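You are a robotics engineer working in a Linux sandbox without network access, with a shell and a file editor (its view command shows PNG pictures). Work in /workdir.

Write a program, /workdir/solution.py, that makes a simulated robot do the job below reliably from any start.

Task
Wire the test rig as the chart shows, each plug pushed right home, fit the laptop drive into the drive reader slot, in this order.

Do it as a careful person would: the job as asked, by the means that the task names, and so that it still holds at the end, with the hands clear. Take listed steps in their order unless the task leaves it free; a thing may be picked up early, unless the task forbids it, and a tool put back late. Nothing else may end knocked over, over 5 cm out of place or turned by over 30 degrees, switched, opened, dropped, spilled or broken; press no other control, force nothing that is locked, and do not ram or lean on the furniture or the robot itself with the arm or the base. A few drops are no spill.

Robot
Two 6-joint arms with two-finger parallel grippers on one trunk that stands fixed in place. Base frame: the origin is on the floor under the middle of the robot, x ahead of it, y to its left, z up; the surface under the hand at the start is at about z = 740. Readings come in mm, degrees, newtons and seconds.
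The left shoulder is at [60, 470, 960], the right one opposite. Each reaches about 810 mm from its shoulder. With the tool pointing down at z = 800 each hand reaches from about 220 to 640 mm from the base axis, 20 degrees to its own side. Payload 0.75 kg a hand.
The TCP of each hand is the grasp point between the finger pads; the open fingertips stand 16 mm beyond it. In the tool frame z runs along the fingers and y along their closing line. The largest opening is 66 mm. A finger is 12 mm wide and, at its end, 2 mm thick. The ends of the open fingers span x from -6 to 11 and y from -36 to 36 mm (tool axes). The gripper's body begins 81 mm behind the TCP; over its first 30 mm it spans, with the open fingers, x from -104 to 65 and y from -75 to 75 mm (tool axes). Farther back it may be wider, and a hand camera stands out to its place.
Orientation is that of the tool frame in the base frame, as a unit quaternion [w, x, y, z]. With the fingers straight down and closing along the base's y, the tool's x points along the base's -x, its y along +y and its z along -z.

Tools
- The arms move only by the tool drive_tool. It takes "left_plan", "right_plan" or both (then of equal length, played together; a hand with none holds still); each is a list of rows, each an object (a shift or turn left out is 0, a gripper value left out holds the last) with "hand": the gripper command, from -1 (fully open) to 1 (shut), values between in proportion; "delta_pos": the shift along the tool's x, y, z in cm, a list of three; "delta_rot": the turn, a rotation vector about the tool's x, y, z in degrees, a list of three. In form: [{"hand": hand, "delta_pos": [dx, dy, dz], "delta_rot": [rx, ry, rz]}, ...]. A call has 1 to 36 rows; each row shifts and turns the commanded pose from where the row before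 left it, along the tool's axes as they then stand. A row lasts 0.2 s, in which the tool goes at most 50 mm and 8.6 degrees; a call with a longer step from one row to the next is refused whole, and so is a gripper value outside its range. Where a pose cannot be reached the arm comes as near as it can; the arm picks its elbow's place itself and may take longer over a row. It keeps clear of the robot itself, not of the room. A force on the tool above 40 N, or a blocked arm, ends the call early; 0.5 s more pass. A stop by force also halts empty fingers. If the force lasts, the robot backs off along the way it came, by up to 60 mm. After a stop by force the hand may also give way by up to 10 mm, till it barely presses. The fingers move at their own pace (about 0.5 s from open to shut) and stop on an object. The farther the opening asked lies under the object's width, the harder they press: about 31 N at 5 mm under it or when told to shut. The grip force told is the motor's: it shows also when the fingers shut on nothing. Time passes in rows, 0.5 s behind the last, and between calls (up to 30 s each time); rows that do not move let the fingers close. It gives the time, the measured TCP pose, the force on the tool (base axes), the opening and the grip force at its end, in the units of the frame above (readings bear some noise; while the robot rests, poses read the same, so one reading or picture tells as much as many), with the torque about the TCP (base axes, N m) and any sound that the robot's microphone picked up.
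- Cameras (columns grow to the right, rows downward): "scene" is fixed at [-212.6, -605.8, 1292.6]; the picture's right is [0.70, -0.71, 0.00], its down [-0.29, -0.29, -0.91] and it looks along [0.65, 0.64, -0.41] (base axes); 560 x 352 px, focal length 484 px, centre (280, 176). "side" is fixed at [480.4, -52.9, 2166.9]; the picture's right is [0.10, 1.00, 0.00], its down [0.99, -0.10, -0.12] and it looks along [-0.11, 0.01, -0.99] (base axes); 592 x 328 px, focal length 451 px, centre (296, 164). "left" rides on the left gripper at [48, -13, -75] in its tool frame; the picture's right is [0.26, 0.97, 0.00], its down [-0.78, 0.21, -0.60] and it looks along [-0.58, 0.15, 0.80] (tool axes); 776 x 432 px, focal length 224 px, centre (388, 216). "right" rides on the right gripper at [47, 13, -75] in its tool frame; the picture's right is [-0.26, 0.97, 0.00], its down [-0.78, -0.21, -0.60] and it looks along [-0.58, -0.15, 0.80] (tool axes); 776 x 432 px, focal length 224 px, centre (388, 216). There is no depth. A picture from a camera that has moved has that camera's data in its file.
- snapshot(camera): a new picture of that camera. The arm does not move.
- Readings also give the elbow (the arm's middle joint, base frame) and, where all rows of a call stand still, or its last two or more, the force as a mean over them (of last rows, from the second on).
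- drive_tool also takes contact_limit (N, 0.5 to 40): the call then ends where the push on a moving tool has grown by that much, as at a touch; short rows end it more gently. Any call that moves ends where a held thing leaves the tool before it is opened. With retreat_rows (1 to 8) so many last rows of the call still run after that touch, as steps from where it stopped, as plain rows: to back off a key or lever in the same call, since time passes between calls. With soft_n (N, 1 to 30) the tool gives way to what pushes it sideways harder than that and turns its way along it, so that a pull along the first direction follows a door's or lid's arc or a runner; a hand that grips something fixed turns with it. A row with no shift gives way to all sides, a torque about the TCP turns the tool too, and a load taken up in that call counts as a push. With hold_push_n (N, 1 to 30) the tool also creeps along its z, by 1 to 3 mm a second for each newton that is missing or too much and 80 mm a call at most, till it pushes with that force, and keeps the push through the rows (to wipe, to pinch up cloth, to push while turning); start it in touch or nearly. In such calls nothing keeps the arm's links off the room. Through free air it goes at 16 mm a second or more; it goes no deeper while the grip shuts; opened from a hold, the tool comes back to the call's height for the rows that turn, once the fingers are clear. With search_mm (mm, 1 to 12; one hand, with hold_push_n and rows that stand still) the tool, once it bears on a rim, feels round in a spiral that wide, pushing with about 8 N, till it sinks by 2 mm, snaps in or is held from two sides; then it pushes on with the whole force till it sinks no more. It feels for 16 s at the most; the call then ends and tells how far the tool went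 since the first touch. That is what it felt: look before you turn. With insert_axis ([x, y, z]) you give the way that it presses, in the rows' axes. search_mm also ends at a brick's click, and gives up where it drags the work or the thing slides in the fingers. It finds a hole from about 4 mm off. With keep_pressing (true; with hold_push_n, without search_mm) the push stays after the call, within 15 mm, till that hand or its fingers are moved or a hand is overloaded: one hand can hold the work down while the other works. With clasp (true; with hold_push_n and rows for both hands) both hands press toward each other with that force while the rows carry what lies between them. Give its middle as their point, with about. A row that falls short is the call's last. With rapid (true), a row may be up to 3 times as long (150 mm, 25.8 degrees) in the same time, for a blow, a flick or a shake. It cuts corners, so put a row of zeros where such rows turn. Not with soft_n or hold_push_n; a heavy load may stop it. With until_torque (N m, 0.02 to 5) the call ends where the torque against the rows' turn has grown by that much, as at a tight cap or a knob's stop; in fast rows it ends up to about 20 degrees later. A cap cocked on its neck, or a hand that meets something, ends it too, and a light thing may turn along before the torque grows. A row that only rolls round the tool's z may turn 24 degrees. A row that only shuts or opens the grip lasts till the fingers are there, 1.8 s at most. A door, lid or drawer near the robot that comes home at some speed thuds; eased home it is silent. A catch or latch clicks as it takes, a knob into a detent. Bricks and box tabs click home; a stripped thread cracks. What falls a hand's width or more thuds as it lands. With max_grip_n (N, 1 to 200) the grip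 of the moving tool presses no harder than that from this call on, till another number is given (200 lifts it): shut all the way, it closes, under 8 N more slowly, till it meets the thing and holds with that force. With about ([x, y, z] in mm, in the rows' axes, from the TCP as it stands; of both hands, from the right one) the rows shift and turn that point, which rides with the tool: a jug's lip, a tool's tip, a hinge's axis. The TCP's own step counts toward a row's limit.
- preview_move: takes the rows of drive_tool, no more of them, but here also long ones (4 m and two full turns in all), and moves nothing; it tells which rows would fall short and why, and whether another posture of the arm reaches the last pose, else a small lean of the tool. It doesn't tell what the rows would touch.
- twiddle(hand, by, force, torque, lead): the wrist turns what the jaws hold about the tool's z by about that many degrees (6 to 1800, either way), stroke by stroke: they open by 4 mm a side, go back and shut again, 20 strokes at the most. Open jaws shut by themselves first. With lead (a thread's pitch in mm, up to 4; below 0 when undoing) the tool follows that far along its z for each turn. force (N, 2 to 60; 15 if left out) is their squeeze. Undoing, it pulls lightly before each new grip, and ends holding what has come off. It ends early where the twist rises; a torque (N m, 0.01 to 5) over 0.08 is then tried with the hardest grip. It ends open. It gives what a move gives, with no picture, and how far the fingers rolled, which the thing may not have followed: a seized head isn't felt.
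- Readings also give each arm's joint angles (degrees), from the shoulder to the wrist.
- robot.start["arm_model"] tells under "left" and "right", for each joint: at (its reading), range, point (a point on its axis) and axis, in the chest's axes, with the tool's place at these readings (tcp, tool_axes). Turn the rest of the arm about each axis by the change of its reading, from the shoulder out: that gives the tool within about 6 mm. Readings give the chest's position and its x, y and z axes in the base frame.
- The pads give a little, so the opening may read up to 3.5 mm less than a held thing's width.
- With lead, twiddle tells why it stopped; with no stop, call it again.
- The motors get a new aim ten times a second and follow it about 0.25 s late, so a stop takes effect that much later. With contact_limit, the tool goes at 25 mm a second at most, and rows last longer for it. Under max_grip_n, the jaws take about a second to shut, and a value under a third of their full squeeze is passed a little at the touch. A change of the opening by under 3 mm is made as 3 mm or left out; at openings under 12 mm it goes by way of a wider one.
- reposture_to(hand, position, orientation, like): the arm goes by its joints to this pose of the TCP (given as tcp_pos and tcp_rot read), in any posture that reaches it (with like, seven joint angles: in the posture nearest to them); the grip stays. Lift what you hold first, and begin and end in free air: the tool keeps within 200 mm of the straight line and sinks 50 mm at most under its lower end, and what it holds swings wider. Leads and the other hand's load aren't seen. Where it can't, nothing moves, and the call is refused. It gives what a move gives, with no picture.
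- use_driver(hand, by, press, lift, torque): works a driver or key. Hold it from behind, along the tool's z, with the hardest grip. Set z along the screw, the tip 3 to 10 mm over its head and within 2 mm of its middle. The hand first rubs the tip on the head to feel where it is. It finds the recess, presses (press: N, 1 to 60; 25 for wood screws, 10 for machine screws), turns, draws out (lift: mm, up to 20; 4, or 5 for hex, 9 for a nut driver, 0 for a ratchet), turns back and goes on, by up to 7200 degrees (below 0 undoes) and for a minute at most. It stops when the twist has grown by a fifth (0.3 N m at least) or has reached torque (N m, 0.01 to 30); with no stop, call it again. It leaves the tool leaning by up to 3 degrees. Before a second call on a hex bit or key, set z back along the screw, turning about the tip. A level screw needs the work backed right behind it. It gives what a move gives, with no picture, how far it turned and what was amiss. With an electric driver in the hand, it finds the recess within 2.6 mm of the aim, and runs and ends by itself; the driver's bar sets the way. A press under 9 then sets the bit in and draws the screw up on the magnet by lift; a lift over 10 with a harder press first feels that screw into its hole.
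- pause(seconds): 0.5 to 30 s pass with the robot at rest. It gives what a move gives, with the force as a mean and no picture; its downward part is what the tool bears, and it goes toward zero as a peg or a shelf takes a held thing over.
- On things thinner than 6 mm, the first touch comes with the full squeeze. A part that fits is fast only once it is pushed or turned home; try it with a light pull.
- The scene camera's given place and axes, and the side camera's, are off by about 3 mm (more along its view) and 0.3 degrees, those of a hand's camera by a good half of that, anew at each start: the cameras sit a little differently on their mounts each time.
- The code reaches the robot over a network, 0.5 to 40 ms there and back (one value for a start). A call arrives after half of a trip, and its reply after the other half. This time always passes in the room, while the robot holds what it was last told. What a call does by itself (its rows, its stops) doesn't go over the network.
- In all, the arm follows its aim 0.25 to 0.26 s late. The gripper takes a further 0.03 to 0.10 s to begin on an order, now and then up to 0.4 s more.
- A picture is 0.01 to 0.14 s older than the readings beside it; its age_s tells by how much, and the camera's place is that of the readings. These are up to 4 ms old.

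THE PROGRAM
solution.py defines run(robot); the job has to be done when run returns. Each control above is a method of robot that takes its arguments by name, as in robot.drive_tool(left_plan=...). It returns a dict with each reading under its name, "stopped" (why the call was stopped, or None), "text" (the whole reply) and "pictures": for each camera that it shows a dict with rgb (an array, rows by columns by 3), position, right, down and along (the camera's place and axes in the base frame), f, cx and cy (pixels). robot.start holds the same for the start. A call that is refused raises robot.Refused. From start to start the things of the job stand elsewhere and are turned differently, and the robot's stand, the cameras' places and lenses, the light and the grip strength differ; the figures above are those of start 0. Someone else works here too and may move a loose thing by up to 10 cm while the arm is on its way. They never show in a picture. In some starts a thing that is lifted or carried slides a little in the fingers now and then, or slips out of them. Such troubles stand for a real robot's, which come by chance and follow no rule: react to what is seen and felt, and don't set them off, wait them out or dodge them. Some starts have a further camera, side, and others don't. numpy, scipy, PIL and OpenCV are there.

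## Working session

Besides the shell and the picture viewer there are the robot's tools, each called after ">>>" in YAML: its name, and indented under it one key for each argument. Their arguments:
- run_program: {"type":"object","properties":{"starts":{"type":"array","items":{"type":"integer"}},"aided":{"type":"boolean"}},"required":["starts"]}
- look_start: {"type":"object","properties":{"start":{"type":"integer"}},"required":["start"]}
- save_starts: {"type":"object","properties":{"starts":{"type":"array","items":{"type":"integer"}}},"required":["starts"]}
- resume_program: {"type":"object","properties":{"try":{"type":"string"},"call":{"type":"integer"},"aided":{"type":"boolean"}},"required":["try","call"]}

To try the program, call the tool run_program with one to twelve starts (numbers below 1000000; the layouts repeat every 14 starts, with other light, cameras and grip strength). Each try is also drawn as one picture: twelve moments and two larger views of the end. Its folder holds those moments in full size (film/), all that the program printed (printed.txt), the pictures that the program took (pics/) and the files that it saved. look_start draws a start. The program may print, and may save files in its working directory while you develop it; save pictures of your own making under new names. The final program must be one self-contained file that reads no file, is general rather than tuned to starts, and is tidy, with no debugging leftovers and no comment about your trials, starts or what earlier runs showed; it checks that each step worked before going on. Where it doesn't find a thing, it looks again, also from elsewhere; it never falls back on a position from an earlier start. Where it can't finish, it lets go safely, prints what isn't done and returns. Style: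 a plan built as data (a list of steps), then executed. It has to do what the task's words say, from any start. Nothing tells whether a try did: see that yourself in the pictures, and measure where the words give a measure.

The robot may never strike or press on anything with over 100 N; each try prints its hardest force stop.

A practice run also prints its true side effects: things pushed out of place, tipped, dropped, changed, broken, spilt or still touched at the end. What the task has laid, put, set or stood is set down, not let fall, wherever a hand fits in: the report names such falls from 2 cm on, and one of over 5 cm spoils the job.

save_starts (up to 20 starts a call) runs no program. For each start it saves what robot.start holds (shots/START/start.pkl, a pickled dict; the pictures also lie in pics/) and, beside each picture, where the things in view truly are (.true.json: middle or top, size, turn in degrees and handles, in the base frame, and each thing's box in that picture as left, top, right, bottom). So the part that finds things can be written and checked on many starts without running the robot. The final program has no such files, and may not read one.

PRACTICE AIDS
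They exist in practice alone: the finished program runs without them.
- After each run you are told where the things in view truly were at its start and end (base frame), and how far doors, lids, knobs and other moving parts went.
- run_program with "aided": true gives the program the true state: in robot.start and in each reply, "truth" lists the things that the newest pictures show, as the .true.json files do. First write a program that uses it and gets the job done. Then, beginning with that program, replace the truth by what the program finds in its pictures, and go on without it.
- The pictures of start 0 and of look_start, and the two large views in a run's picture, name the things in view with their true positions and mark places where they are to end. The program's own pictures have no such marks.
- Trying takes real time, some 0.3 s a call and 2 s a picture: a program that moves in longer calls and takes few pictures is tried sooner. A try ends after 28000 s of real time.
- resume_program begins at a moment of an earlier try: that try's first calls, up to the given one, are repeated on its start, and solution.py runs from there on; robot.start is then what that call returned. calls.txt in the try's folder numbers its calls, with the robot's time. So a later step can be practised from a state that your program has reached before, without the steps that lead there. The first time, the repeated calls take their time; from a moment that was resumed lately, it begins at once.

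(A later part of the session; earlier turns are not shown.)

View /workdir/tmp/f.png

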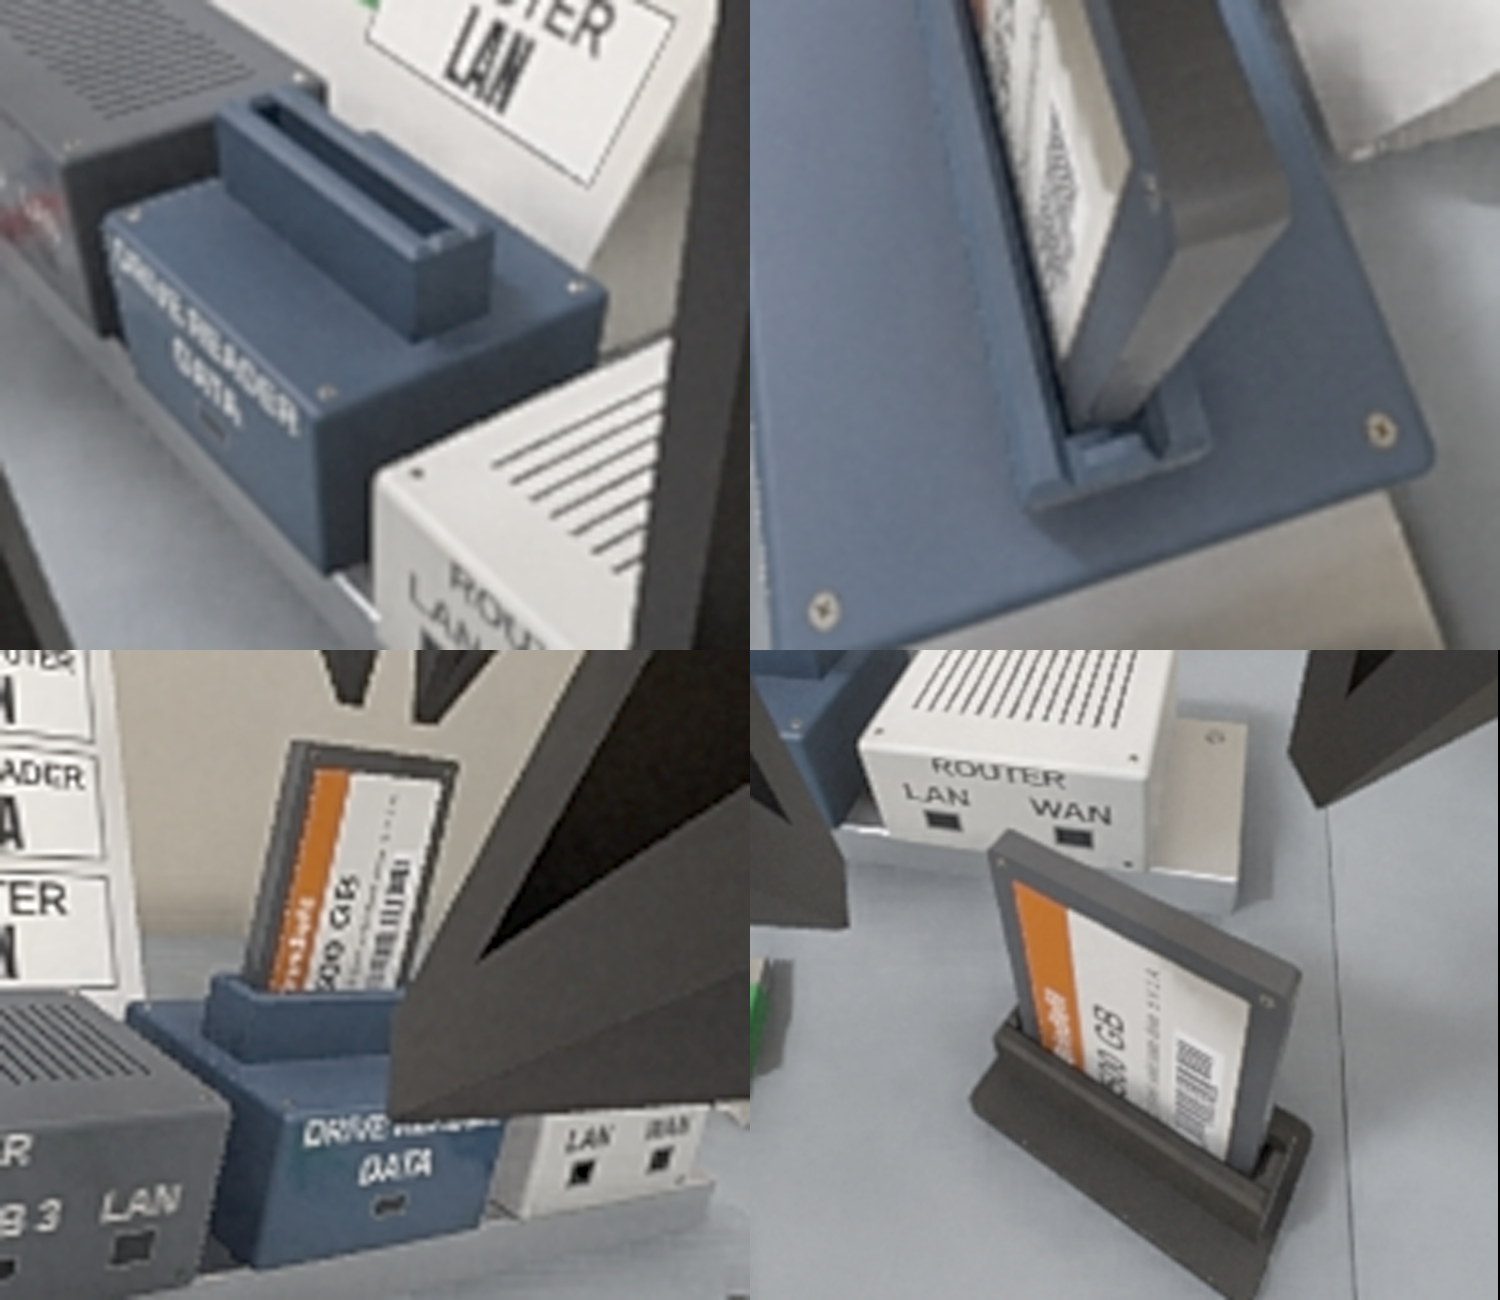

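View /workdir/runs/013_start104/film.png

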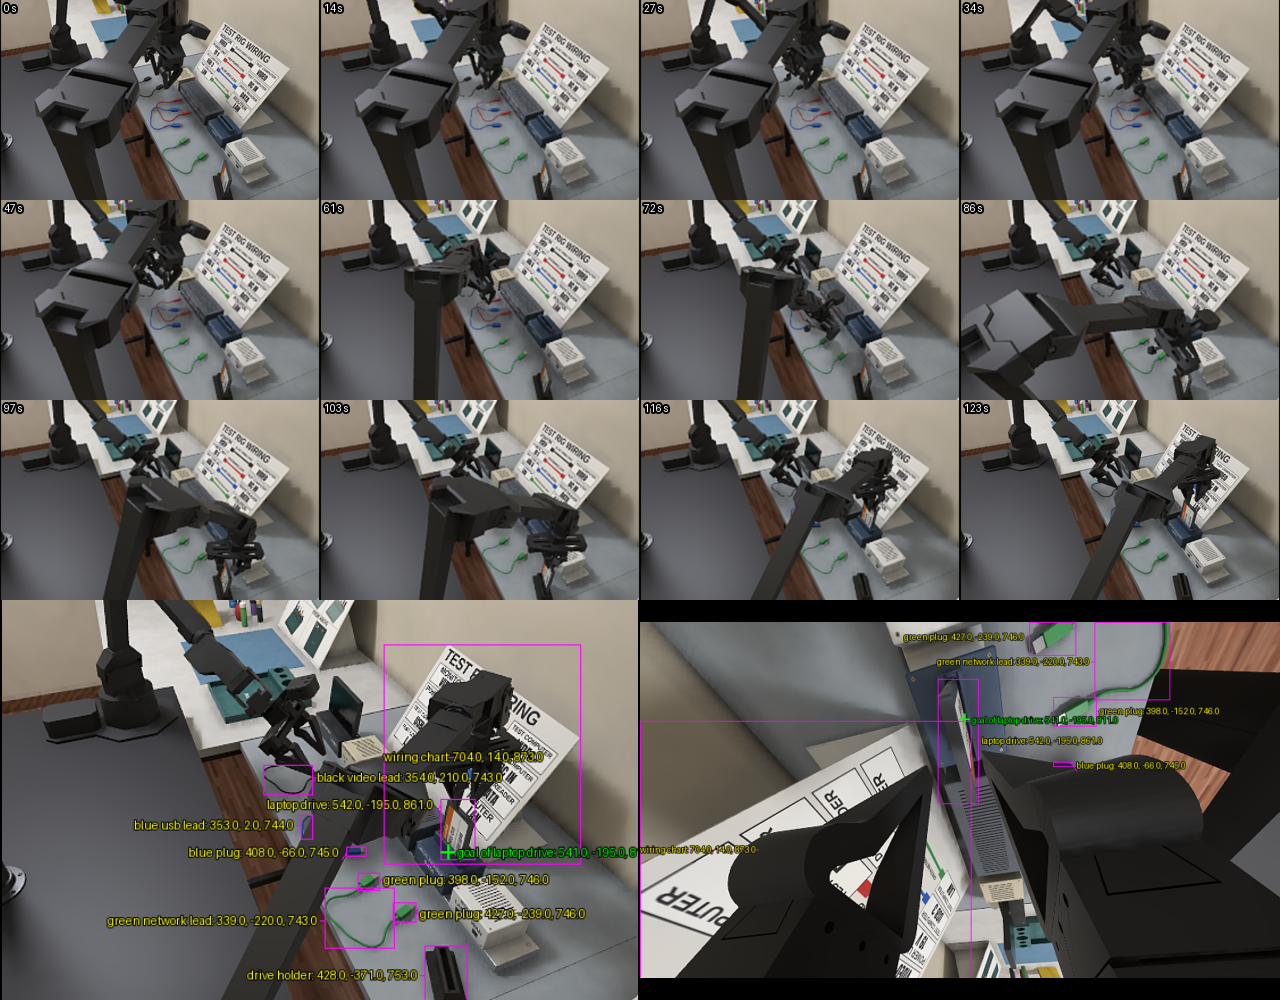

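```bash
cd /workdir; ls; ls src runs; wc -l src/*; cat build.py; cat src/a_base.py
```

```text
an1.py
an2.py
an3.py
an4.py
an5.py
an6.py
an7.py
an8.py
bm1.py
bm2.py
bm3.py
bm4.py
build.py
core.py
e1.py
e2.py
e3.py
e4.py
explib.py
fing1.py
fing2.py
fing3.py
kin.py
mkink.py
pics
runs
shots
solution.py
src
start0
t1.py
tmp
tools.py
runs:
002_start0
003_start0
003_start2
003_start5
004_start1
004_start3
004_start4
004_start6
004_start7
004_start8
005_start10
005_start4
006_start0
006_start1
007_start0
008_start0
009_start14
010_start14
011_start14
012_start3
013_start100
013_start104
013_start107
013_start112
013_start113

src:
a_base.py
b_rig.py
c_arm.py
ink.txt
x_dbg.txt
  167 src/a_base.py
  164 src/b_rig.py
  242 src/c_arm.py
   60 src/ink.txt
   32 src/x_dbg.txt
  665 total
import glob,sys
s=''.join(open(f).read() for f in sorted(glob.glob('/workdir/src/[a-y]_*.py'))).replace('@INK@',open('/workdir/src/ink.txt').read())
open('/workdir/core.py','w').write(s)
if len(sys.argv)>1: open('/workdir/solution.py','w').write((s+''.join(open(f).read() for f in sys.argv[1:])).rstrip()+'\n')
"""Wire the test rig as its chart shows, then fit the laptop drive into the drive reader slot.

All places are in the rig's frame, in mm: x runs into the devices' fronts (which lie in x = 0), y along the
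rig to the left (the drive reader's socket is at y = 0) and z up from the bench top. The hand cameras find
this frame from the lettering on the fronts, which also calibrates the arms as they work.
"""
import base64
import itertools
from collections import namedtuple

import cv2
import numpy as np
from scipy.spatial.transform import Rotation

# ----------------------------------------------------------------------------------------------- geometry

EX, EY, EZ = np.eye(3)
DOWN = np.diag([-1.0, 1.0, -1.0])


def turn(vector):
    """Rotation matrix of a rotation vector in degrees."""
    return cv2.Rodrigues(np.radians(np.asarray(vector, float)))[0]


def turn_of(matrix):
    """Rotation vector in degrees of a rotation matrix."""
    return np.degrees(Rotation.from_matrix(matrix).as_rotvec())


def norm(vector):
    return float(np.linalg.norm(vector))


def unit(vector):
    return np.asarray(vector, float) / max(norm(vector), 1e-9)


def wrap(angle):
    return (angle + 180.0) % 360.0 - 180.0


def heading(vector):
    return float(np.degrees(np.arctan2(vector[1], vector[0])))


def hand_axes(lean, yaw=0.0):
    """Tool axes with the fingers leaning forward from straight down, then turned about the vertical."""
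    return turn(EZ * yaw) @ turn(-EY * lean) @ DOWN


class Pose:
    """A rigid placement: axes R (as columns) and origin p."""

    def __init__(self, R=np.eye(3), p=(0, 0, 0)):
        self.R, self.p = np.array(R, float), np.array(p, float)

    def __matmul__(self, other):
        return Pose(self.R @ other.R, self.R @ other.p + self.p)

    def __call__(self, points):
        return np.asarray(points, float) @ self.R.T + self.p

    @property
    def inv(self):
        return Pose(self.R.T, -self.R.T @ self.p)

    def moved(self, shift=(0, 0, 0), by=(0, 0, 0)):
        """Shifted, and turned about its own origin, along the outer frame's axes."""
        return Pose(turn(by) @ self.R, self.p + shift)

    def minus(self, other):
        """The six numbers for which other.moved() gives this pose."""
        return np.r_[self.p - other.p, turn_of(self.R @ other.R.T)]


def jacobian(function, x, step=1e-3):
    value = function(x)
    return value, np.stack([(function(x + d) - value) / step for d in np.eye(len(x)) * step], -1)


class View:
    """A picture with its camera's pose in the rig's frame."""

    def __init__(self, picture, pose):
        self.rgb = np.asarray(picture["rgb"], np.float32)
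        self.grey = self.rgb @ np.float32([0.3, 0.55, 0.15])
        self.f = picture["f"]
        self.centre = np.array([picture["cx"], picture["cy"]]) - 0.5
        self.pose = pose
        self.free = np.ones(self.grey.shape, bool)
        self.located = False

    def project(self, points, pose=None):
        pose = pose or self.pose
        local = (np.asarray(points, float) - pose.p) @ pose.R
        return self.centre + self.f * local[..., :2] / np.maximum(local[..., 2:], 1e-3)

    def rays(self, pixels):
        flat = (np.asarray(pixels, float) - self.centre) / self.f
        return np.concatenate([flat, np.ones_like(flat[..., :1])], -1) @ self.pose.R.T

    def on_plane(self, pixels, axis, level):
        rays = self.rays(pixels)
        return self.pose.p + rays * ((level - self.pose.p[axis]) / rays[..., axis])[..., None]

    def sample(self, image, pixels, outside=0):
        flat = np.clip(pixels, -9, 4000).astype(np.float32)
        if flat.ndim == 2:
            return self.sample(image, flat[None], outside)[0]
        return cv2.remap(image, flat[..., 0], flat[..., 1], cv2.INTER_LINEAR, borderValue=(outside,) * 3)

    def sees(self, pixels):
        return self.sample(self.free.astype(np.float32), pixels) > 0.99


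def strokes(start, end, count, trim=0.1):
    """Short pieces, as pairs of points, spread along a straight edge."""
    start, end = np.asarray(start, float), np.asarray(end, float)
    shares = np.linspace(trim, 1 - trim, count)[:, None, None] + np.array([0, 0.01])[:, None]
    return start + shares * (end - start)


Fit = namedtuple("Fit", "x cover found")


def fit_outline(view, shade, outline, spread):
    """Lay an outline on the edges of a shade image, which falls by about 1 from inside it to outside.

    outline(x) gives strokes in pixels, clockwise as seen; x is expected within spread of zero. The fit tells
    for each stroke whether it found its edge (1), missed it (0) or was hidden (nan).
    """
    x, chance = np.zeros(len(spread)), np.random.default_rng(0)
    for scatter, reach in ((1.0, 24), (0.4, 12), (0.15, 6), (0, 3), (0, 2), (0, 2)):
        pairs, J = jacobian(outline, x)
        along = pairs[:, 1] - pairs[:, 0]
        along /= np.linalg.norm(along, axis=1, keepdims=True) + 1e-9
        outward = along[:, ::-1] * [1, -1]
        J = np.einsum("ni,nia->na", outward, J[:, 0])
        steps = np.arange(-reach - 1, reach + 1.1, 0.5)
        grid = pairs[:, :1] + steps[:, None] * outward[:, None]
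        profile = sum(view.sample(shade, grid + k * along[:, None]) for k in (-1, 0, 1)) / 3
        clear = view.sees(grid)
        fall = (profile[:, :-4] - profile[:, 4:]) * (clear[:, :-4] & clear[:, 4:])
        rows, middle = np.arange(len(fall)), 2 * reach
        if scatter:
            trials = np.vstack([0 * x, chance.normal(size=(3000, len(x))) * spread * scatter])
            merit = cv2.GaussianBlur(np.minimum(np.maximum(fall, 0), 0.4), (0, 0), 0.5 + 3 * scatter, sigmaY=0.01)
            merit[:, [0, -1]] = 0
            cells = np.clip(np.round(2 * J @ trials.T).astype(int) + middle, 0, 2 * middle)
            prior = (((x + trials) / spread) ** 2).sum(1)
            x = x + trials[np.argmax(merit[rows[:, None], cells].mean(0) - 0.002 * prior)]
            continue
        peak = np.argmax(fall * np.exp(-(steps[2:-2] / (1.5 * reach)) ** 2), 1).clip(1, 2 * middle - 1)
        before, top, after = (fall[rows, peak + k] for k in (-1, 0, 1))
        miss = steps[peak + 2] + 0.5 * np.clip((before - after) / (2 * (before + after - 2 * top) - 1e-6), -1, 1)
        seen = clear[:, middle - 2:middle + 7].all(1)
        weight = seen * np.clip(top / 0.3, 0, 1) ** 2 * (top > 0.08) / 0.4 ** 2
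        step = 0 * x
        for slack in (2.0, 1.0, 0.7, 0.7):
            trust = weight / (1 + ((miss - J @ step) / slack) ** 2) ** 2
            H = (J.T * trust) @ J + np.diag(spread ** -2.0)
            step = np.linalg.solve(H, J.T @ (trust * miss) - x / spread ** 2)
        x = x + step
    return Fit(x, np.linalg.inv(H), np.where(seen, (top > 0.1) & (np.abs(miss - J @ step) < 0.9), np.nan))
```

```bash
cd /workdir; cat src/b_rig.py
```

```text
# ------------------------------------------------------------------------------------------------ the rig

SOCKET_Z = 35.0
Device = namedtuple("Device", "left right top shade ink")
DEVICES = {
    "monitor": Device(558, 410, 68, 42, 185),
    "power unit": Device(391, 309, 78, 136, 36),
    "test computer": Device(289, 71, 73, 65, 165),
    "drive reader": Device(49, -49, 68, 54, 165),
    "router": Device(-71, -169, 68, 135, 36),
}
Socket = namedtuple("Socket", "y width height")
SOCKETS = {
    ("monitor", "VIDEO"): Socket(440, 15.2, 5.6),
    ("power unit", "12 V"): Socket(371, 6.5, None),
    ("power unit", "19 V"): Socket(329, 6.5, None),
    ("test computer", "VIDEO"): Socket(264, 15.2, 5.6),
    ("test computer", "DC IN"): Socket(222, 6.5, None),
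    ("test computer", "USB 2"): Socket(180, 13.2, 5.6),
    ("test computer", "USB 3"): Socket(138, 13.2, 5.6),
    ("test computer", "LAN"): Socket(96, 12.9, 9.1),
    ("drive reader", "DATA"): Socket(0, 13.2, 5.6),
    ("router", "LAN"): Socket(-96, 12.9, 9.1),
    ("router", "WAN"): Socket(-144, 12.9, 9.1),
}
LETTERING = """
@INK@
"""


class Fronts:
    """A drawing of the devices' fronts, by which a hand camera finds where it is."""

    LEFT, TOP, STEP = 570.0, 85.0, 0.5

    def __init__(self):
        ink = cv2.imdecode(np.frombuffer(base64.b64decode(LETTERING), np.uint8), cv2.IMREAD_GRAYSCALE) > 0
        y, z = np.meshgrid(self.LEFT - 0.25 * np.arange(ink.shape[1]), self.TOP - 0.25 * np.arange(ink.shape[0]))
        fine = np.full(ink.shape, 90, np.float32)
        for device in DEVICES.values():
            face = (y < device.left + 3) & (y > device.right - 3)
            fine[face] = np.where(ink[face], device.ink, device.shade)
        for socket in SOCKETS.values():
            across, up = np.abs(y - socket.y), np.abs(z - SOCKET_Z)
            beyond = (np.maximum(across - socket.width / 2, up - socket.height / 2) if socket.height
                      else np.hypot(across, up) - socket.width / 2)
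            for rim, shade in ((0.6, 125), (0.0, 33)):
                fine += (shade - fine) * np.clip(0.5 - (beyond - rim) / 0.25, 0, 1).astype(np.float32)
        self.drawing = cv2.GaussianBlur(fine, (0, 0), 0.8)[::2, ::2]
        self.grid = np.stack([0 * y, y, z], -1)[::2, ::2]
        self.patches = [self._window(s.y, SOCKET_Z, s.width + 5, (s.height or s.width) + 4) for s in SOCKETS.values()]
        words = cv2.morphologyEx(ink.astype(np.uint8), cv2.MORPH_CLOSE, np.ones((1, 25), np.uint8))
        for left, top, width, height, _ in cv2.connectedComponentsWithStats(words)[2][1:] / 4:
            headroom = 1.5 if top > 28 else 0.0
            for middle in np.linspace(left + 4.5, left + width - 4.5, max(2, int(width / 6))):
                self.patches.append(self._window(self.LEFT - middle, self.TOP - top - (height + 1.5 - headroom) / 2,
                                                 12, height + 1.5 + headroom))
        self.middles = np.array([self.grid[patch].mean((0, 1)) for patch in self.patches])
        self.sift = cv2.SIFT_create(contrastThreshold=0.02)
        self.keys = self.sift.detectAndCompute(cv2.GaussianBlur(self.drawing, (0, 0), 1.0).astype(np.uint8), None)

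    def _window(self, y, z, width, height):
        rows = np.round((self.TOP - z + np.array([-height, height]) / 2) / self.STEP).astype(int)
        columns = np.round((self.LEFT - y + np.array([-width, width]) / 2) / self.STEP).astype(int)
        return slice(rows[0], rows[1] + 1), slice(columns[0], columns[1] + 1)

    def _flatten(self, view, pose, margin):
        """The picture as it falls on the plane of the fronts, with a margin of so many cells all round."""
        corner = np.array([0, self.LEFT, self.TOP]) + (EY + EZ) * margin * self.STEP
        lens = np.array([[view.f, 0, view.centre[0]], [0, view.f, view.centre[1]], [0, 0, 1]])
        warp = lens @ pose.R.T @ np.c_[-EY * self.STEP, -EZ * self.STEP, corner - pose.p]
        size = self.drawing.shape[1] + 2 * margin, self.drawing.shape[0] + 2 * margin
        return cv2.warpPerspective(view.grey, warp, size, flags=cv2.INTER_CUBIC | cv2.WARP_INVERSE_MAP), corner

    def _match(self, view, pose, reach):
        """For each patch in sight: its place, where it shows on the plane, and how well it fits there."""
        margin = int(reach / self.STEP) + 2
        flat, _ = self._flatten(view, pose, margin)
        pixels = view.project(self.middles, pose)
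        blurs = [1 / np.maximum(np.linalg.norm(view.project(self.middles + axis, pose) - pixels, axis=1), 0.05)
                 for axis in (EY, EZ)]
        usable = (blurs[0] < 2.2) & (blurs[1] < 2.6)
        for dy, dz in itertools.product((-1, 1), repeat=2):
            usable &= view.sees(view.project(self.middles + [0, 5 * dy, 4 * dz], pose))
        found = []
        for k in np.flatnonzero(usable):
            rows, columns = self.patches[k]
            wide = self.drawing[rows.start - 8:rows.stop + 8, columns.start - 8:columns.stop + 8]
            patch = cv2.GaussianBlur(wide, (0, 0), 1.2 * blurs[0][k], sigmaY=1.2 * blurs[1][k])[8:-8, 8:-8]
            area = flat[rows.start:rows.stop + 2 * margin, columns.start:columns.stop + 2 * margin]
            score = cv2.matchTemplate(area, patch, cv2.TM_CCOEFF_NORMED)
            r, c = np.unravel_index(np.argmax(score), score.shape)
            if score[r, c] > 0.72 and 0 < r < 2 * margin and 0 < c < 2 * margin:
                offset = [(a - b) / (2 * (a + b - 2 * top) - 1e-9)
                          for a, top, b in (score[r, c - 1:c + 2], score[r - 1:r + 2, c])]
                shift = (np.array([0, c + offset[0], r + offset[1]]) - [0, margin, margin]) * self.STEP
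                found.append((self.middles[k], self.middles[k] - shift, score[r, c]))
        return [np.array(column) for column in zip(*found)]

    @staticmethod
    def _consensus(places, shown, tolerance):
        """The largest set of matches that one shift, turn and stretch of the plane explains."""
        a, b = places[:, 1] + 1j * places[:, 2], shown[:, 1] + 1j * shown[:, 2]
        i, j = np.triu_indices(len(a))
        apart = np.abs(a[i] - a[j]) > 12
        factor = np.where(apart, (b[i] - b[j]) / np.where(apart, a[i] - a[j], 1), 1)
        miss = np.abs(b[i, None] + factor[:, None] * (a - a[i, None]) - b)
        agree = (miss < tolerance + 0.015 * np.abs(a - a[i, None])) & (np.abs(factor - 1) < 0.3)[:, None]
        return agree[np.argmax(agree.sum(1))]

    @staticmethod
    def _solve(view, prior, spread, pose, places, pixels, noise):
        """The camera pose that best fits the matches and the prior, its covariance, and the matches kept."""
        x = pose.minus(prior)
        for slack in (30, 10, 5, 3, 2.5, 2.5):
            miss, J = jacobian(lambda v: (view.project(places, prior.moved(v[:3], v[3:])) - pixels) / noise[:, None], x)
            weight = 1 / (1 + (miss ** 2).sum(1) / slack ** 2) ** 2
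            H = np.einsum("n,nia,nib->ab", weight, J, J) + np.diag(spread ** -2.0)
            x = x - np.linalg.solve(H, np.einsum("n,nia,ni->a", weight, J, miss) + x / spread ** 2)
        return prior.moved(x[:3], x[3:]), np.linalg.inv(H), weight > 0.2

    def locate(self, view, doubt):
        """Correct the view's pose, which may be so many mm off. Tells whether the fronts were recognised."""
        prior = pose = view.pose
        spread = np.repeat([doubt, doubt / 3], 3).astype(float)
        for reach in (3 + 2 * doubt, 2.5, 1.5):
            found = self._match(view, pose, reach)
            if not found or len(found[0]) < 4:
                return False
            keep = self._consensus(found[0], found[1], 1.2) if reach > 3 else slice(None)
            places, shown, score = (column[keep] for column in found)
            pose, cover, kept = self._solve(view, prior, spread, pose, places, view.project(shown, pose),
                                            0.12 + 1.5 * (1 - score))
        if kept.sum() < 5 or np.ptp(places[kept, 1]) < 20 or score[kept].mean() < 0.82:
            return False
        view.pose, view.cover, view.matches, view.located = pose, cover, places[kept], True
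        return True

    def search(self, view):
        """Like locate, for a view whose pose is only roughly known."""
        margin = 150
        flat, corner = self._flatten(view, view.pose, margin)
        keys, marks = self.sift.detectAndCompute(np.clip(flat, 0, 255).astype(np.uint8), None)
        if marks is None or len(keys) < 10:
            return False
        pairs = [m for near in cv2.BFMatcher().knnMatch(self.keys[1], marks, k=2) for m in near
                 if abs(wrap(self.keys[0][m.queryIdx].angle - keys[m.trainIdx].angle)) < 20
                 and 0.7 < self.keys[0][m.queryIdx].size / keys[m.trainIdx].size < 1.4]
        pairs = sorted(pairs, key=lambda m: m.distance)[:160]
        if len(pairs) < 8:
            return False
        places = [0, self.LEFT, self.TOP] - self.STEP * np.array([(0, *self.keys[0][m.queryIdx].pt) for m in pairs])
        shown = corner - self.STEP * np.array([(0, *keys[m.trainIdx].pt) for m in pairs])
        keep = self._consensus(places, shown, 1.5)
        rough = view.pose
        prior = rough.moved((places - shown)[keep].mean(0))
        view.pose = self._solve(view, prior, np.repeat([25.0, 4.0], 3), prior, places[keep],
                                view.project(shown[keep]), np.full(keep.sum(), 0.7))[0]
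        if self.locate(view, 4) and self.locate(view, 4) and len(view.matches) >= 12:
            return True
        view.pose, view.located = rough, False
        return False
```

```bash
cd /workdir; cat src/c_arm.py; cat src/x_dbg.txt
```

```text
# ----------------------------------------------------------------------------------------------- the arms

JOINTS = [0, 1, 3, 4, 5, 6]
BENCH_Z = 740.0
TIP_Z, TIP_X = 15.6, (-1.1, 8.7)
MOUNTS = {"left": Pose(turn([-31.15, -24.0, 72.43]), [47.3, -12.5, -75.4]),
          "right": Pose(turn([-25.67, -33.38, 100.78]), [47.3, 12.5, -75.4])}
FINGER = [np.array(piece, float) for piece in (
    [(8.7, 0, 15.6), (-1.1, 0, 15.6), (8.7, 2.3, 15.6), (18.7, 22.7, -33), (-27, 7.3, -56), (6, 7, -58)],
    [(x, y, z) for x, z in ((25, -58), (28, -50), (25, -41), (18, -36), (8, -35), (-1, -43)) for y in (5, 26.5)],
    list(itertools.product((-23, 18.5), (8, 29), (-49, -68))))]


class Trouble(Exception):
    """A step that cannot be done."""


class Arm:
    """One arm with its hand camera.

    Its joint readings are a few degrees off and its camera a few mm; both errors, and the rig's place, are
    estimated from every picture in which the fronts are recognised. Its joints trail their command by
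    friction, so each move first takes up that play in the direction in which the joint is to go.
    """

    def __init__(self, robot, side):
        self.robot, self.side, start = robot, side, robot.start
        self.sign = 1 if side == "left" else -1
        model = start["arm_model"][side]
        chest = Pose(np.transpose(start["chest axes"]), start["chest position"])
        self.zero, self.limits = np.array(model["at"])[JOINTS], np.array(model["range"])[JOINTS]
        self.pivots = chest(np.array(model["point"])[JOINTS])
        self.axes = np.array([chest.R @ unit(model["axis"][k]) for k in JOINTS])
        self.home = chest @ Pose(turn(turn_of(np.transpose(model["tool_axes"]))), model["tcp"])
        self.state = np.r_[np.zeros(12), 500, -220, BENCH_Z, 0]
        self.cover = np.diag(np.r_[1.5, 1.5, 1.5, 4, 1.5, 2.5, 1, 1, 3, 0.2, 0.2, 0.2, 30, 100, 5, 1] ** 2)
        self.grip = -1.0
        self.lag = np.zeros(6)
        self.note(start)
        self.seen_at = self.q

    def chain(self, q):
        """The tool's pose in the base frame at these joint angles, and each joint's axis and pivot."""
        pose, axes, pivots = Pose(), [], []
        for axis, pivot, angle in zip(self.axes, self.pivots, q - self.zero):
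            axes.append(pose.R @ axis)
            pivots.append(pose(pivot))
            R = turn(axis * angle)
            pose = pose @ Pose(R, pivot - R @ pivot)
        return pose @ self.home, np.array(axes), np.array(pivots)

    def solve(self, target, q):
        """Joint angles near q for a pose in the base frame, and by how many mm they fall short of it."""
        scale = np.array([1, 1, 1, 3, 3, 3])
        for _ in range(40):
            pose, axes, pivots = self.chain(q)
            miss = target.minus(pose) * scale
            if norm(miss) < 0.02:
                break
            J = np.vstack([np.radians(np.cross(axes, pose.p - pivots)).T, axes.T]) * scale[:, None]
            step = np.linalg.solve(J.T @ J + 0.02 * np.eye(6), J.T @ miss)
            q = np.clip(q + step * min(1, 25 / max(norm(step), 1e-9)), self.limits[:, 0] + 3, self.limits[:, 1] - 3)
        return q, norm(miss)

    def rig(self, state):
        return Pose(turn(EZ * state[15]), state[12:15])

    def mount(self, state):
        return MOUNTS[self.side] @ Pose(turn(state[9:12]), state[6:9])

    def tool_for(self, state):
        return self.rig(state).inv @ self.chain(self.q + state[:6])[0]

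    @property
    def tool(self):
        return self.tool_for(self.state)

    def joints_for(self, target, q):
        q, short = self.solve(self.rig(self.state) @ target, q + self.state[:6])
        return q - self.state[:6], short

    def play(self, q):
        """How far each joint's command is ahead of it while it turns down, and while it turns up."""
        pose, axes, pivots = self.chain(q)
        ends = np.array([pivots[1], pivots[2], pivots[4], pose.p])
        levers = (ends[:-1] + ends[1:]) / 2 - pivots[1]
        load = abs(np.cross(np.array([0.8, 0.9, 0.9]) @ levers, EZ) @ axes[1]) * 9.81e-3
        return (np.array([-0.14, 0.9 - 0.3 * load, -0.55, -0.15, -0.15, -0.15]),
                np.array([0.17, 2.0 - 0.15 * load, 0.4, 0.15, 0.15, 0.15]))

    def note(self, reply):
        """Take in a reply's readings."""
        w, x, y, z = reply[self.side + "_tcp_rot"]
        read = Pose(Rotation.from_quat([x, y, z, w]).as_matrix(), reply[self.side + "_tcp_pos"])
        q = np.array(reply[self.side + "_joint angles"])[JOINTS]
        pose, axes, pivots = self.chain(q)
        J = np.vstack([np.radians(np.cross(axes, pose.p - pivots)).T, axes.T])
        self.q = q + np.linalg.solve(J.T @ J + np.eye(6), J.T @ read.minus(pose))
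        self.opening = reply[self.side + "_opening"]
        self.force = np.array(reply[self.side + "_contact_force"])
        self.stopped = reply.get("stopped")
        self.reply = reply

    def drive(self, rows, **options):
        self.note(self.robot.drive_tool(**{self.side + "_plan": rows}, **options))

    def still(self, count):
        return [{"hand": self.grip}] * count

    def open_to(self, width):
        self.grip = float(np.clip(1 - width / 33, -1, 1))
        self.drive(self.still(3))

    def go(self, *targets, pace=25.0, opening=None, **options):
        """Move the tool along straight lines through these poses, so many mm to a row, easing in at the end."""
        if opening is not None:
            self.grip = float(np.clip(1 - opening / 33, -1, 1))
        q, lag, pose = self.q, self.lag, self.tool
        aim, rows, ways = self.chain(q + lag)[0], [], np.zeros(6)
        for target in targets:
            left = np.inf
            while left > 0:
                gap = target.minus(pose)
                length = max(norm(gap[:3]), 4 * norm(gap[3:]), 1e-6)
                stride = min(pace, max(0.5 * length, 2.0) if target is targets[-1] else pace)
                left, gap = length - stride, gap * min(1, stride / length)
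                pose = pose.moved(gap[:3], gap[3:])
                wanted, short = self.joints_for(pose, q)
                if short > 2:
                    raise Trouble(f"the {self.side} arm cannot reach there")
                low, high = self.play(wanted)
                moves = np.abs(wanted - q) > 0.03
                ways = np.where(moves, np.sign(wanted - q), ways)
                lag = np.where(ways > 0, high, np.where(ways < 0, low, np.clip(lag, low, high)))
                q = np.where(moves, wanted, q)
                step = aim.inv @ self.chain(q + lag)[0]
                parts = int(max(norm(step.p), 4 * norm(turn_of(step.R))) / np.clip(1.5 * stride, 6, 32)) + 1
                piece = turn_of(step.R) / parts
                rows += [{"hand": self.grip, "delta_pos": (turn(-piece * k) @ step.p / parts / 10).tolist(),
                          "delta_rot": piece.tolist()} for k in range(parts)]
                aim = aim @ step
        rows += self.still(1)
        before, planned = self.q, q + lag
        for k in range(0, len(rows), 36):
            self.drive(rows[k:k + 36], **options)
            if self.stopped:
                break
        low, high = self.play(self.q)
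        turned = ways * (self.q - before) > 0.06
        self.lag = np.clip(np.where(turned, lag, planned - self.q), low - 0.3, high + 0.3)
        self.record(before, q, planned, ways)

    def record(self, *args):
        pass

    def shift(self, vector, point=(0, 0, 0), care=(1, 1, 1), pace=1.5, **options):
        """Move a point that rides with the tool by a small step, without a commanded turn, which would jolt it."""
        pose, axes, pivots = self.chain(self.q)
        per_mm = np.linalg.inv(np.vstack([np.radians(np.cross(axes, pose.p - pivots)).T, axes.T]))[:, :3]
        true, axes, pivots = self.chain(self.q + self.state[:6])
        effect = np.radians(np.cross(axes, true(point) - pivots)) @ self.rig(self.state).R
        low, high = self.play(self.q)
        best, chance = np.asarray(vector, float), np.random.default_rng(0)
        for scatter in (8, 3, 1, 0.3):
            trials = np.vstack([best, best + scatter * chance.normal(size=(1500, 3))])
            lag = self.lag + trials @ per_mm.T
            moved = lag - np.clip(lag, low, high)
            cost = ((((moved @ effect - vector) * care) ** 2).sum(1) + 0.5 * ((moved @ axes) ** 2).sum(1)
                    + 0.005 * ((trials - vector) ** 2).sum(1))
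            best = trials[np.argmin(cost)]
        count = min(int(norm(best) / pace) + 1, 34)
        step = self.chain(self.q + self.lag)[0].R.T @ best / count / 10
        before, planned = self.q, self.q + self.lag + per_mm @ best
        self.drive([{"hand": self.grip, "delta_pos": step.tolist()}] * count + self.still(1), **options)
        ways = np.sign(per_mm @ best)
        edge = np.where(ways > 0, high, low)
        self.lag = np.where(ways * (self.q - before) > 0.1, edge, np.clip(planned - self.q, low, high))
        self.record(before, before + moved[np.argmin(cost)], planned, ways)

    def settle(self, place, point=(0, 0, 0), care=(1, 1, 1), within=0.6, tries=4):
        """Shift until a point that rides with the tool is so many mm from a place. Tells whether it got there."""
        for attempt in range(tries + 1):
            miss = place - self.tool(point)
            if norm(miss * care) < within:
                return True
            if attempt < tries:
                self.shift(miss, point, care)
        return False

    def update(self, expected, miss, noise):
        """A Kalman step: miss(state) should be zero but for noise with this covariance."""
        state = self.state
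        for _ in range(3):
            value, H = jacobian(miss, state)
            gain = self.cover @ H.T @ np.linalg.inv(H @ self.cover @ H.T + noise)
            state = self.state - gain @ (value + H @ (self.state - state))
        self.state, self.cover = state, self.cover - gain @ H @ self.cover

    def snapshot(self):
        """A picture with the camera's expected pose; the fingers are masked."""
        view = View(self.robot.snapshot(camera=self.side)["pictures"][self.side], self.tool @ self.mount(self.state))
        hidden = np.zeros(view.grey.shape, np.uint8)
        for piece, side in itertools.product(FINGER, (-1, 1)):
            pixels = view.project((piece + EY * self.opening / 2) * [1, side, 1], self.mount(self.state))
            cv2.fillConvexPoly(hidden, cv2.convexHull(np.round(pixels.clip(-3000, 3000)).astype(np.int32)), 1)
        view.free = cv2.dilate(hidden, np.ones((3, 3), np.uint8)) == 0
        return view

    def find_fingers(self):
        """Measure the camera's place on its mount from the fingers' outline against a light background."""
        view = self.snapshot()
        view.free[:] = True
        front, back, base, ridge = (8.7, 0, 15.6), (-1.1, 0, 15.6), (-22.8, 6.1, -44.1), (13.8, 12.7, -9.1)
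        edges = np.vstack([strokes(front, back, 6, 0.25), strokes(back, base, 14),
                           strokes(ridge, (8.7, 2.3, 15.6), 10)]) + EY * self.opening / 2
        edges = np.vstack([edges[:, ::-1], edges * [1, -1, 1]])
        spread = np.array([1, 1, 3.5, 0.2, 0.2, 0.2])
        fit = fit_outline(view, -view.grey / 60, lambda x: view.project(edges, self.mount(np.r_[np.zeros(6), x])),
                          spread)
        if np.nanmean(fit.found) < 0.8:
            return False
        self.update(None, lambda state: state[6:12] - fit.x, 2 * fit.cover)
        return True

    def look(self, fronts):
        """A picture; where it shows the fronts, its pose and the arm's calibration are corrected by them."""
        view = self.snapshot()
        self.cover[:6, :6] += np.diag(0.03 ** 2 + (0.006 * np.abs(self.q - self.seen_at)) ** 2)
        self.seen_at = self.q
        camera = lambda state: self.tool_for(state) @ self.mount(state)
        H = jacobian(lambda state: camera(state)(EZ * 120), self.state)[1]
        doubt = 1.0 + 2 * np.sqrt(np.trace(H @ self.cover @ H.T))
        expected = view.pose
        if doubt < 12 and fronts.locate(view, doubt) or fronts.search(view):
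            noise = 2 * view.cover + np.diag(np.repeat([0.2, 0.08], 3) ** 2)
            self.update(None, lambda state: camera(state).minus(view.pose), noise)
            view.surprise, view.raw = view.pose.minus(expected), view.pose
            view.pose = camera(self.state)
        view.doubt = doubt
        return view


import pickle, time
LOG=dict(views=[],moves=[],notes=[])
def r1(v,n=1): return np.round(v,n).tolist()
class Spy:
    def __init__(s,robot):
        s.r=robot; s.start=robot.start; s.Refused=robot.Refused; s.truth={}; s.calls=0; s.see(robot.start); s.tag=None; s.t=0
    def see(s,r):
        if r.get('truth'): s.last_truth=r['truth']
    def __getattr__(s,n):
        f=getattr(s.r,n)
        def g(**kw):
            r=f(**kw); s.calls+=1; s.see(r); s.last=r; s.t=r.get('t',s.t); return r
        return g
_snap=Arm.snapshot
def snapshot(self):
    v=_snap(self); p=self.robot.last['pictures'][self.side]
    d=dict(png=cv2.imencode('.png',p['rgb'])[1],f=p['f'],cx=p['cx'],cy=p['cy'],side=self.side,tag=self.robot.tag,call=self.robot.calls,q=self.q.copy(),opening=self.opening,prior=(v.pose.R,v.pose.p),truth=self.robot.last.get('truth'),state0=self.state.copy(),cover0=self.cover.copy(),given=p['position'],mount=(self.mount(self.state).R,self.mount(self.state).p),pose=(v.pose.R,v.pose.p),located=False)
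    LOG['views'].append(d); v.log=d; return v
Arm.snapshot=snapshot
_look=Arm.look
def look(self,*a,**k):
    v=_look(self,*a,**k); v.log.update(pose=(v.pose.R,v.pose.p),located=v.located,state=self.state.copy(),doubt=v.doubt,tool=(self.tool.R,self.tool.p))
    if v.located: v.log.update(surprise=v.surprise,raw=(v.raw.R,v.raw.p),cover=v.cover,matches=len(v.matches))
    return v
Arm.look=look
def record(self,before,q,planned,ways): LOG['moves'].append(dict(side=self.side,before=before,want=q,planned=planned,ways=ways,got=self.q.copy(),stopped=self.stopped,call=self.robot.calls,tag=self.robot.tag))
Arm.record=record
def dump(robot):
    LOG['start']={k:v for k,v in robot.start.items() if k!='pictures'}
    pickle.dump(LOG,open('log.pkl','wb'))
def say(v): print('  look',v.log['tag'],len(LOG['views'])-1,'doubt %.1f'%v.doubt,(len(v.matches),r1(v.surprise)) if v.located else 'NOT LOCATED')
def to_base(arm,p): return arm.rig(arm.state)(p)
```

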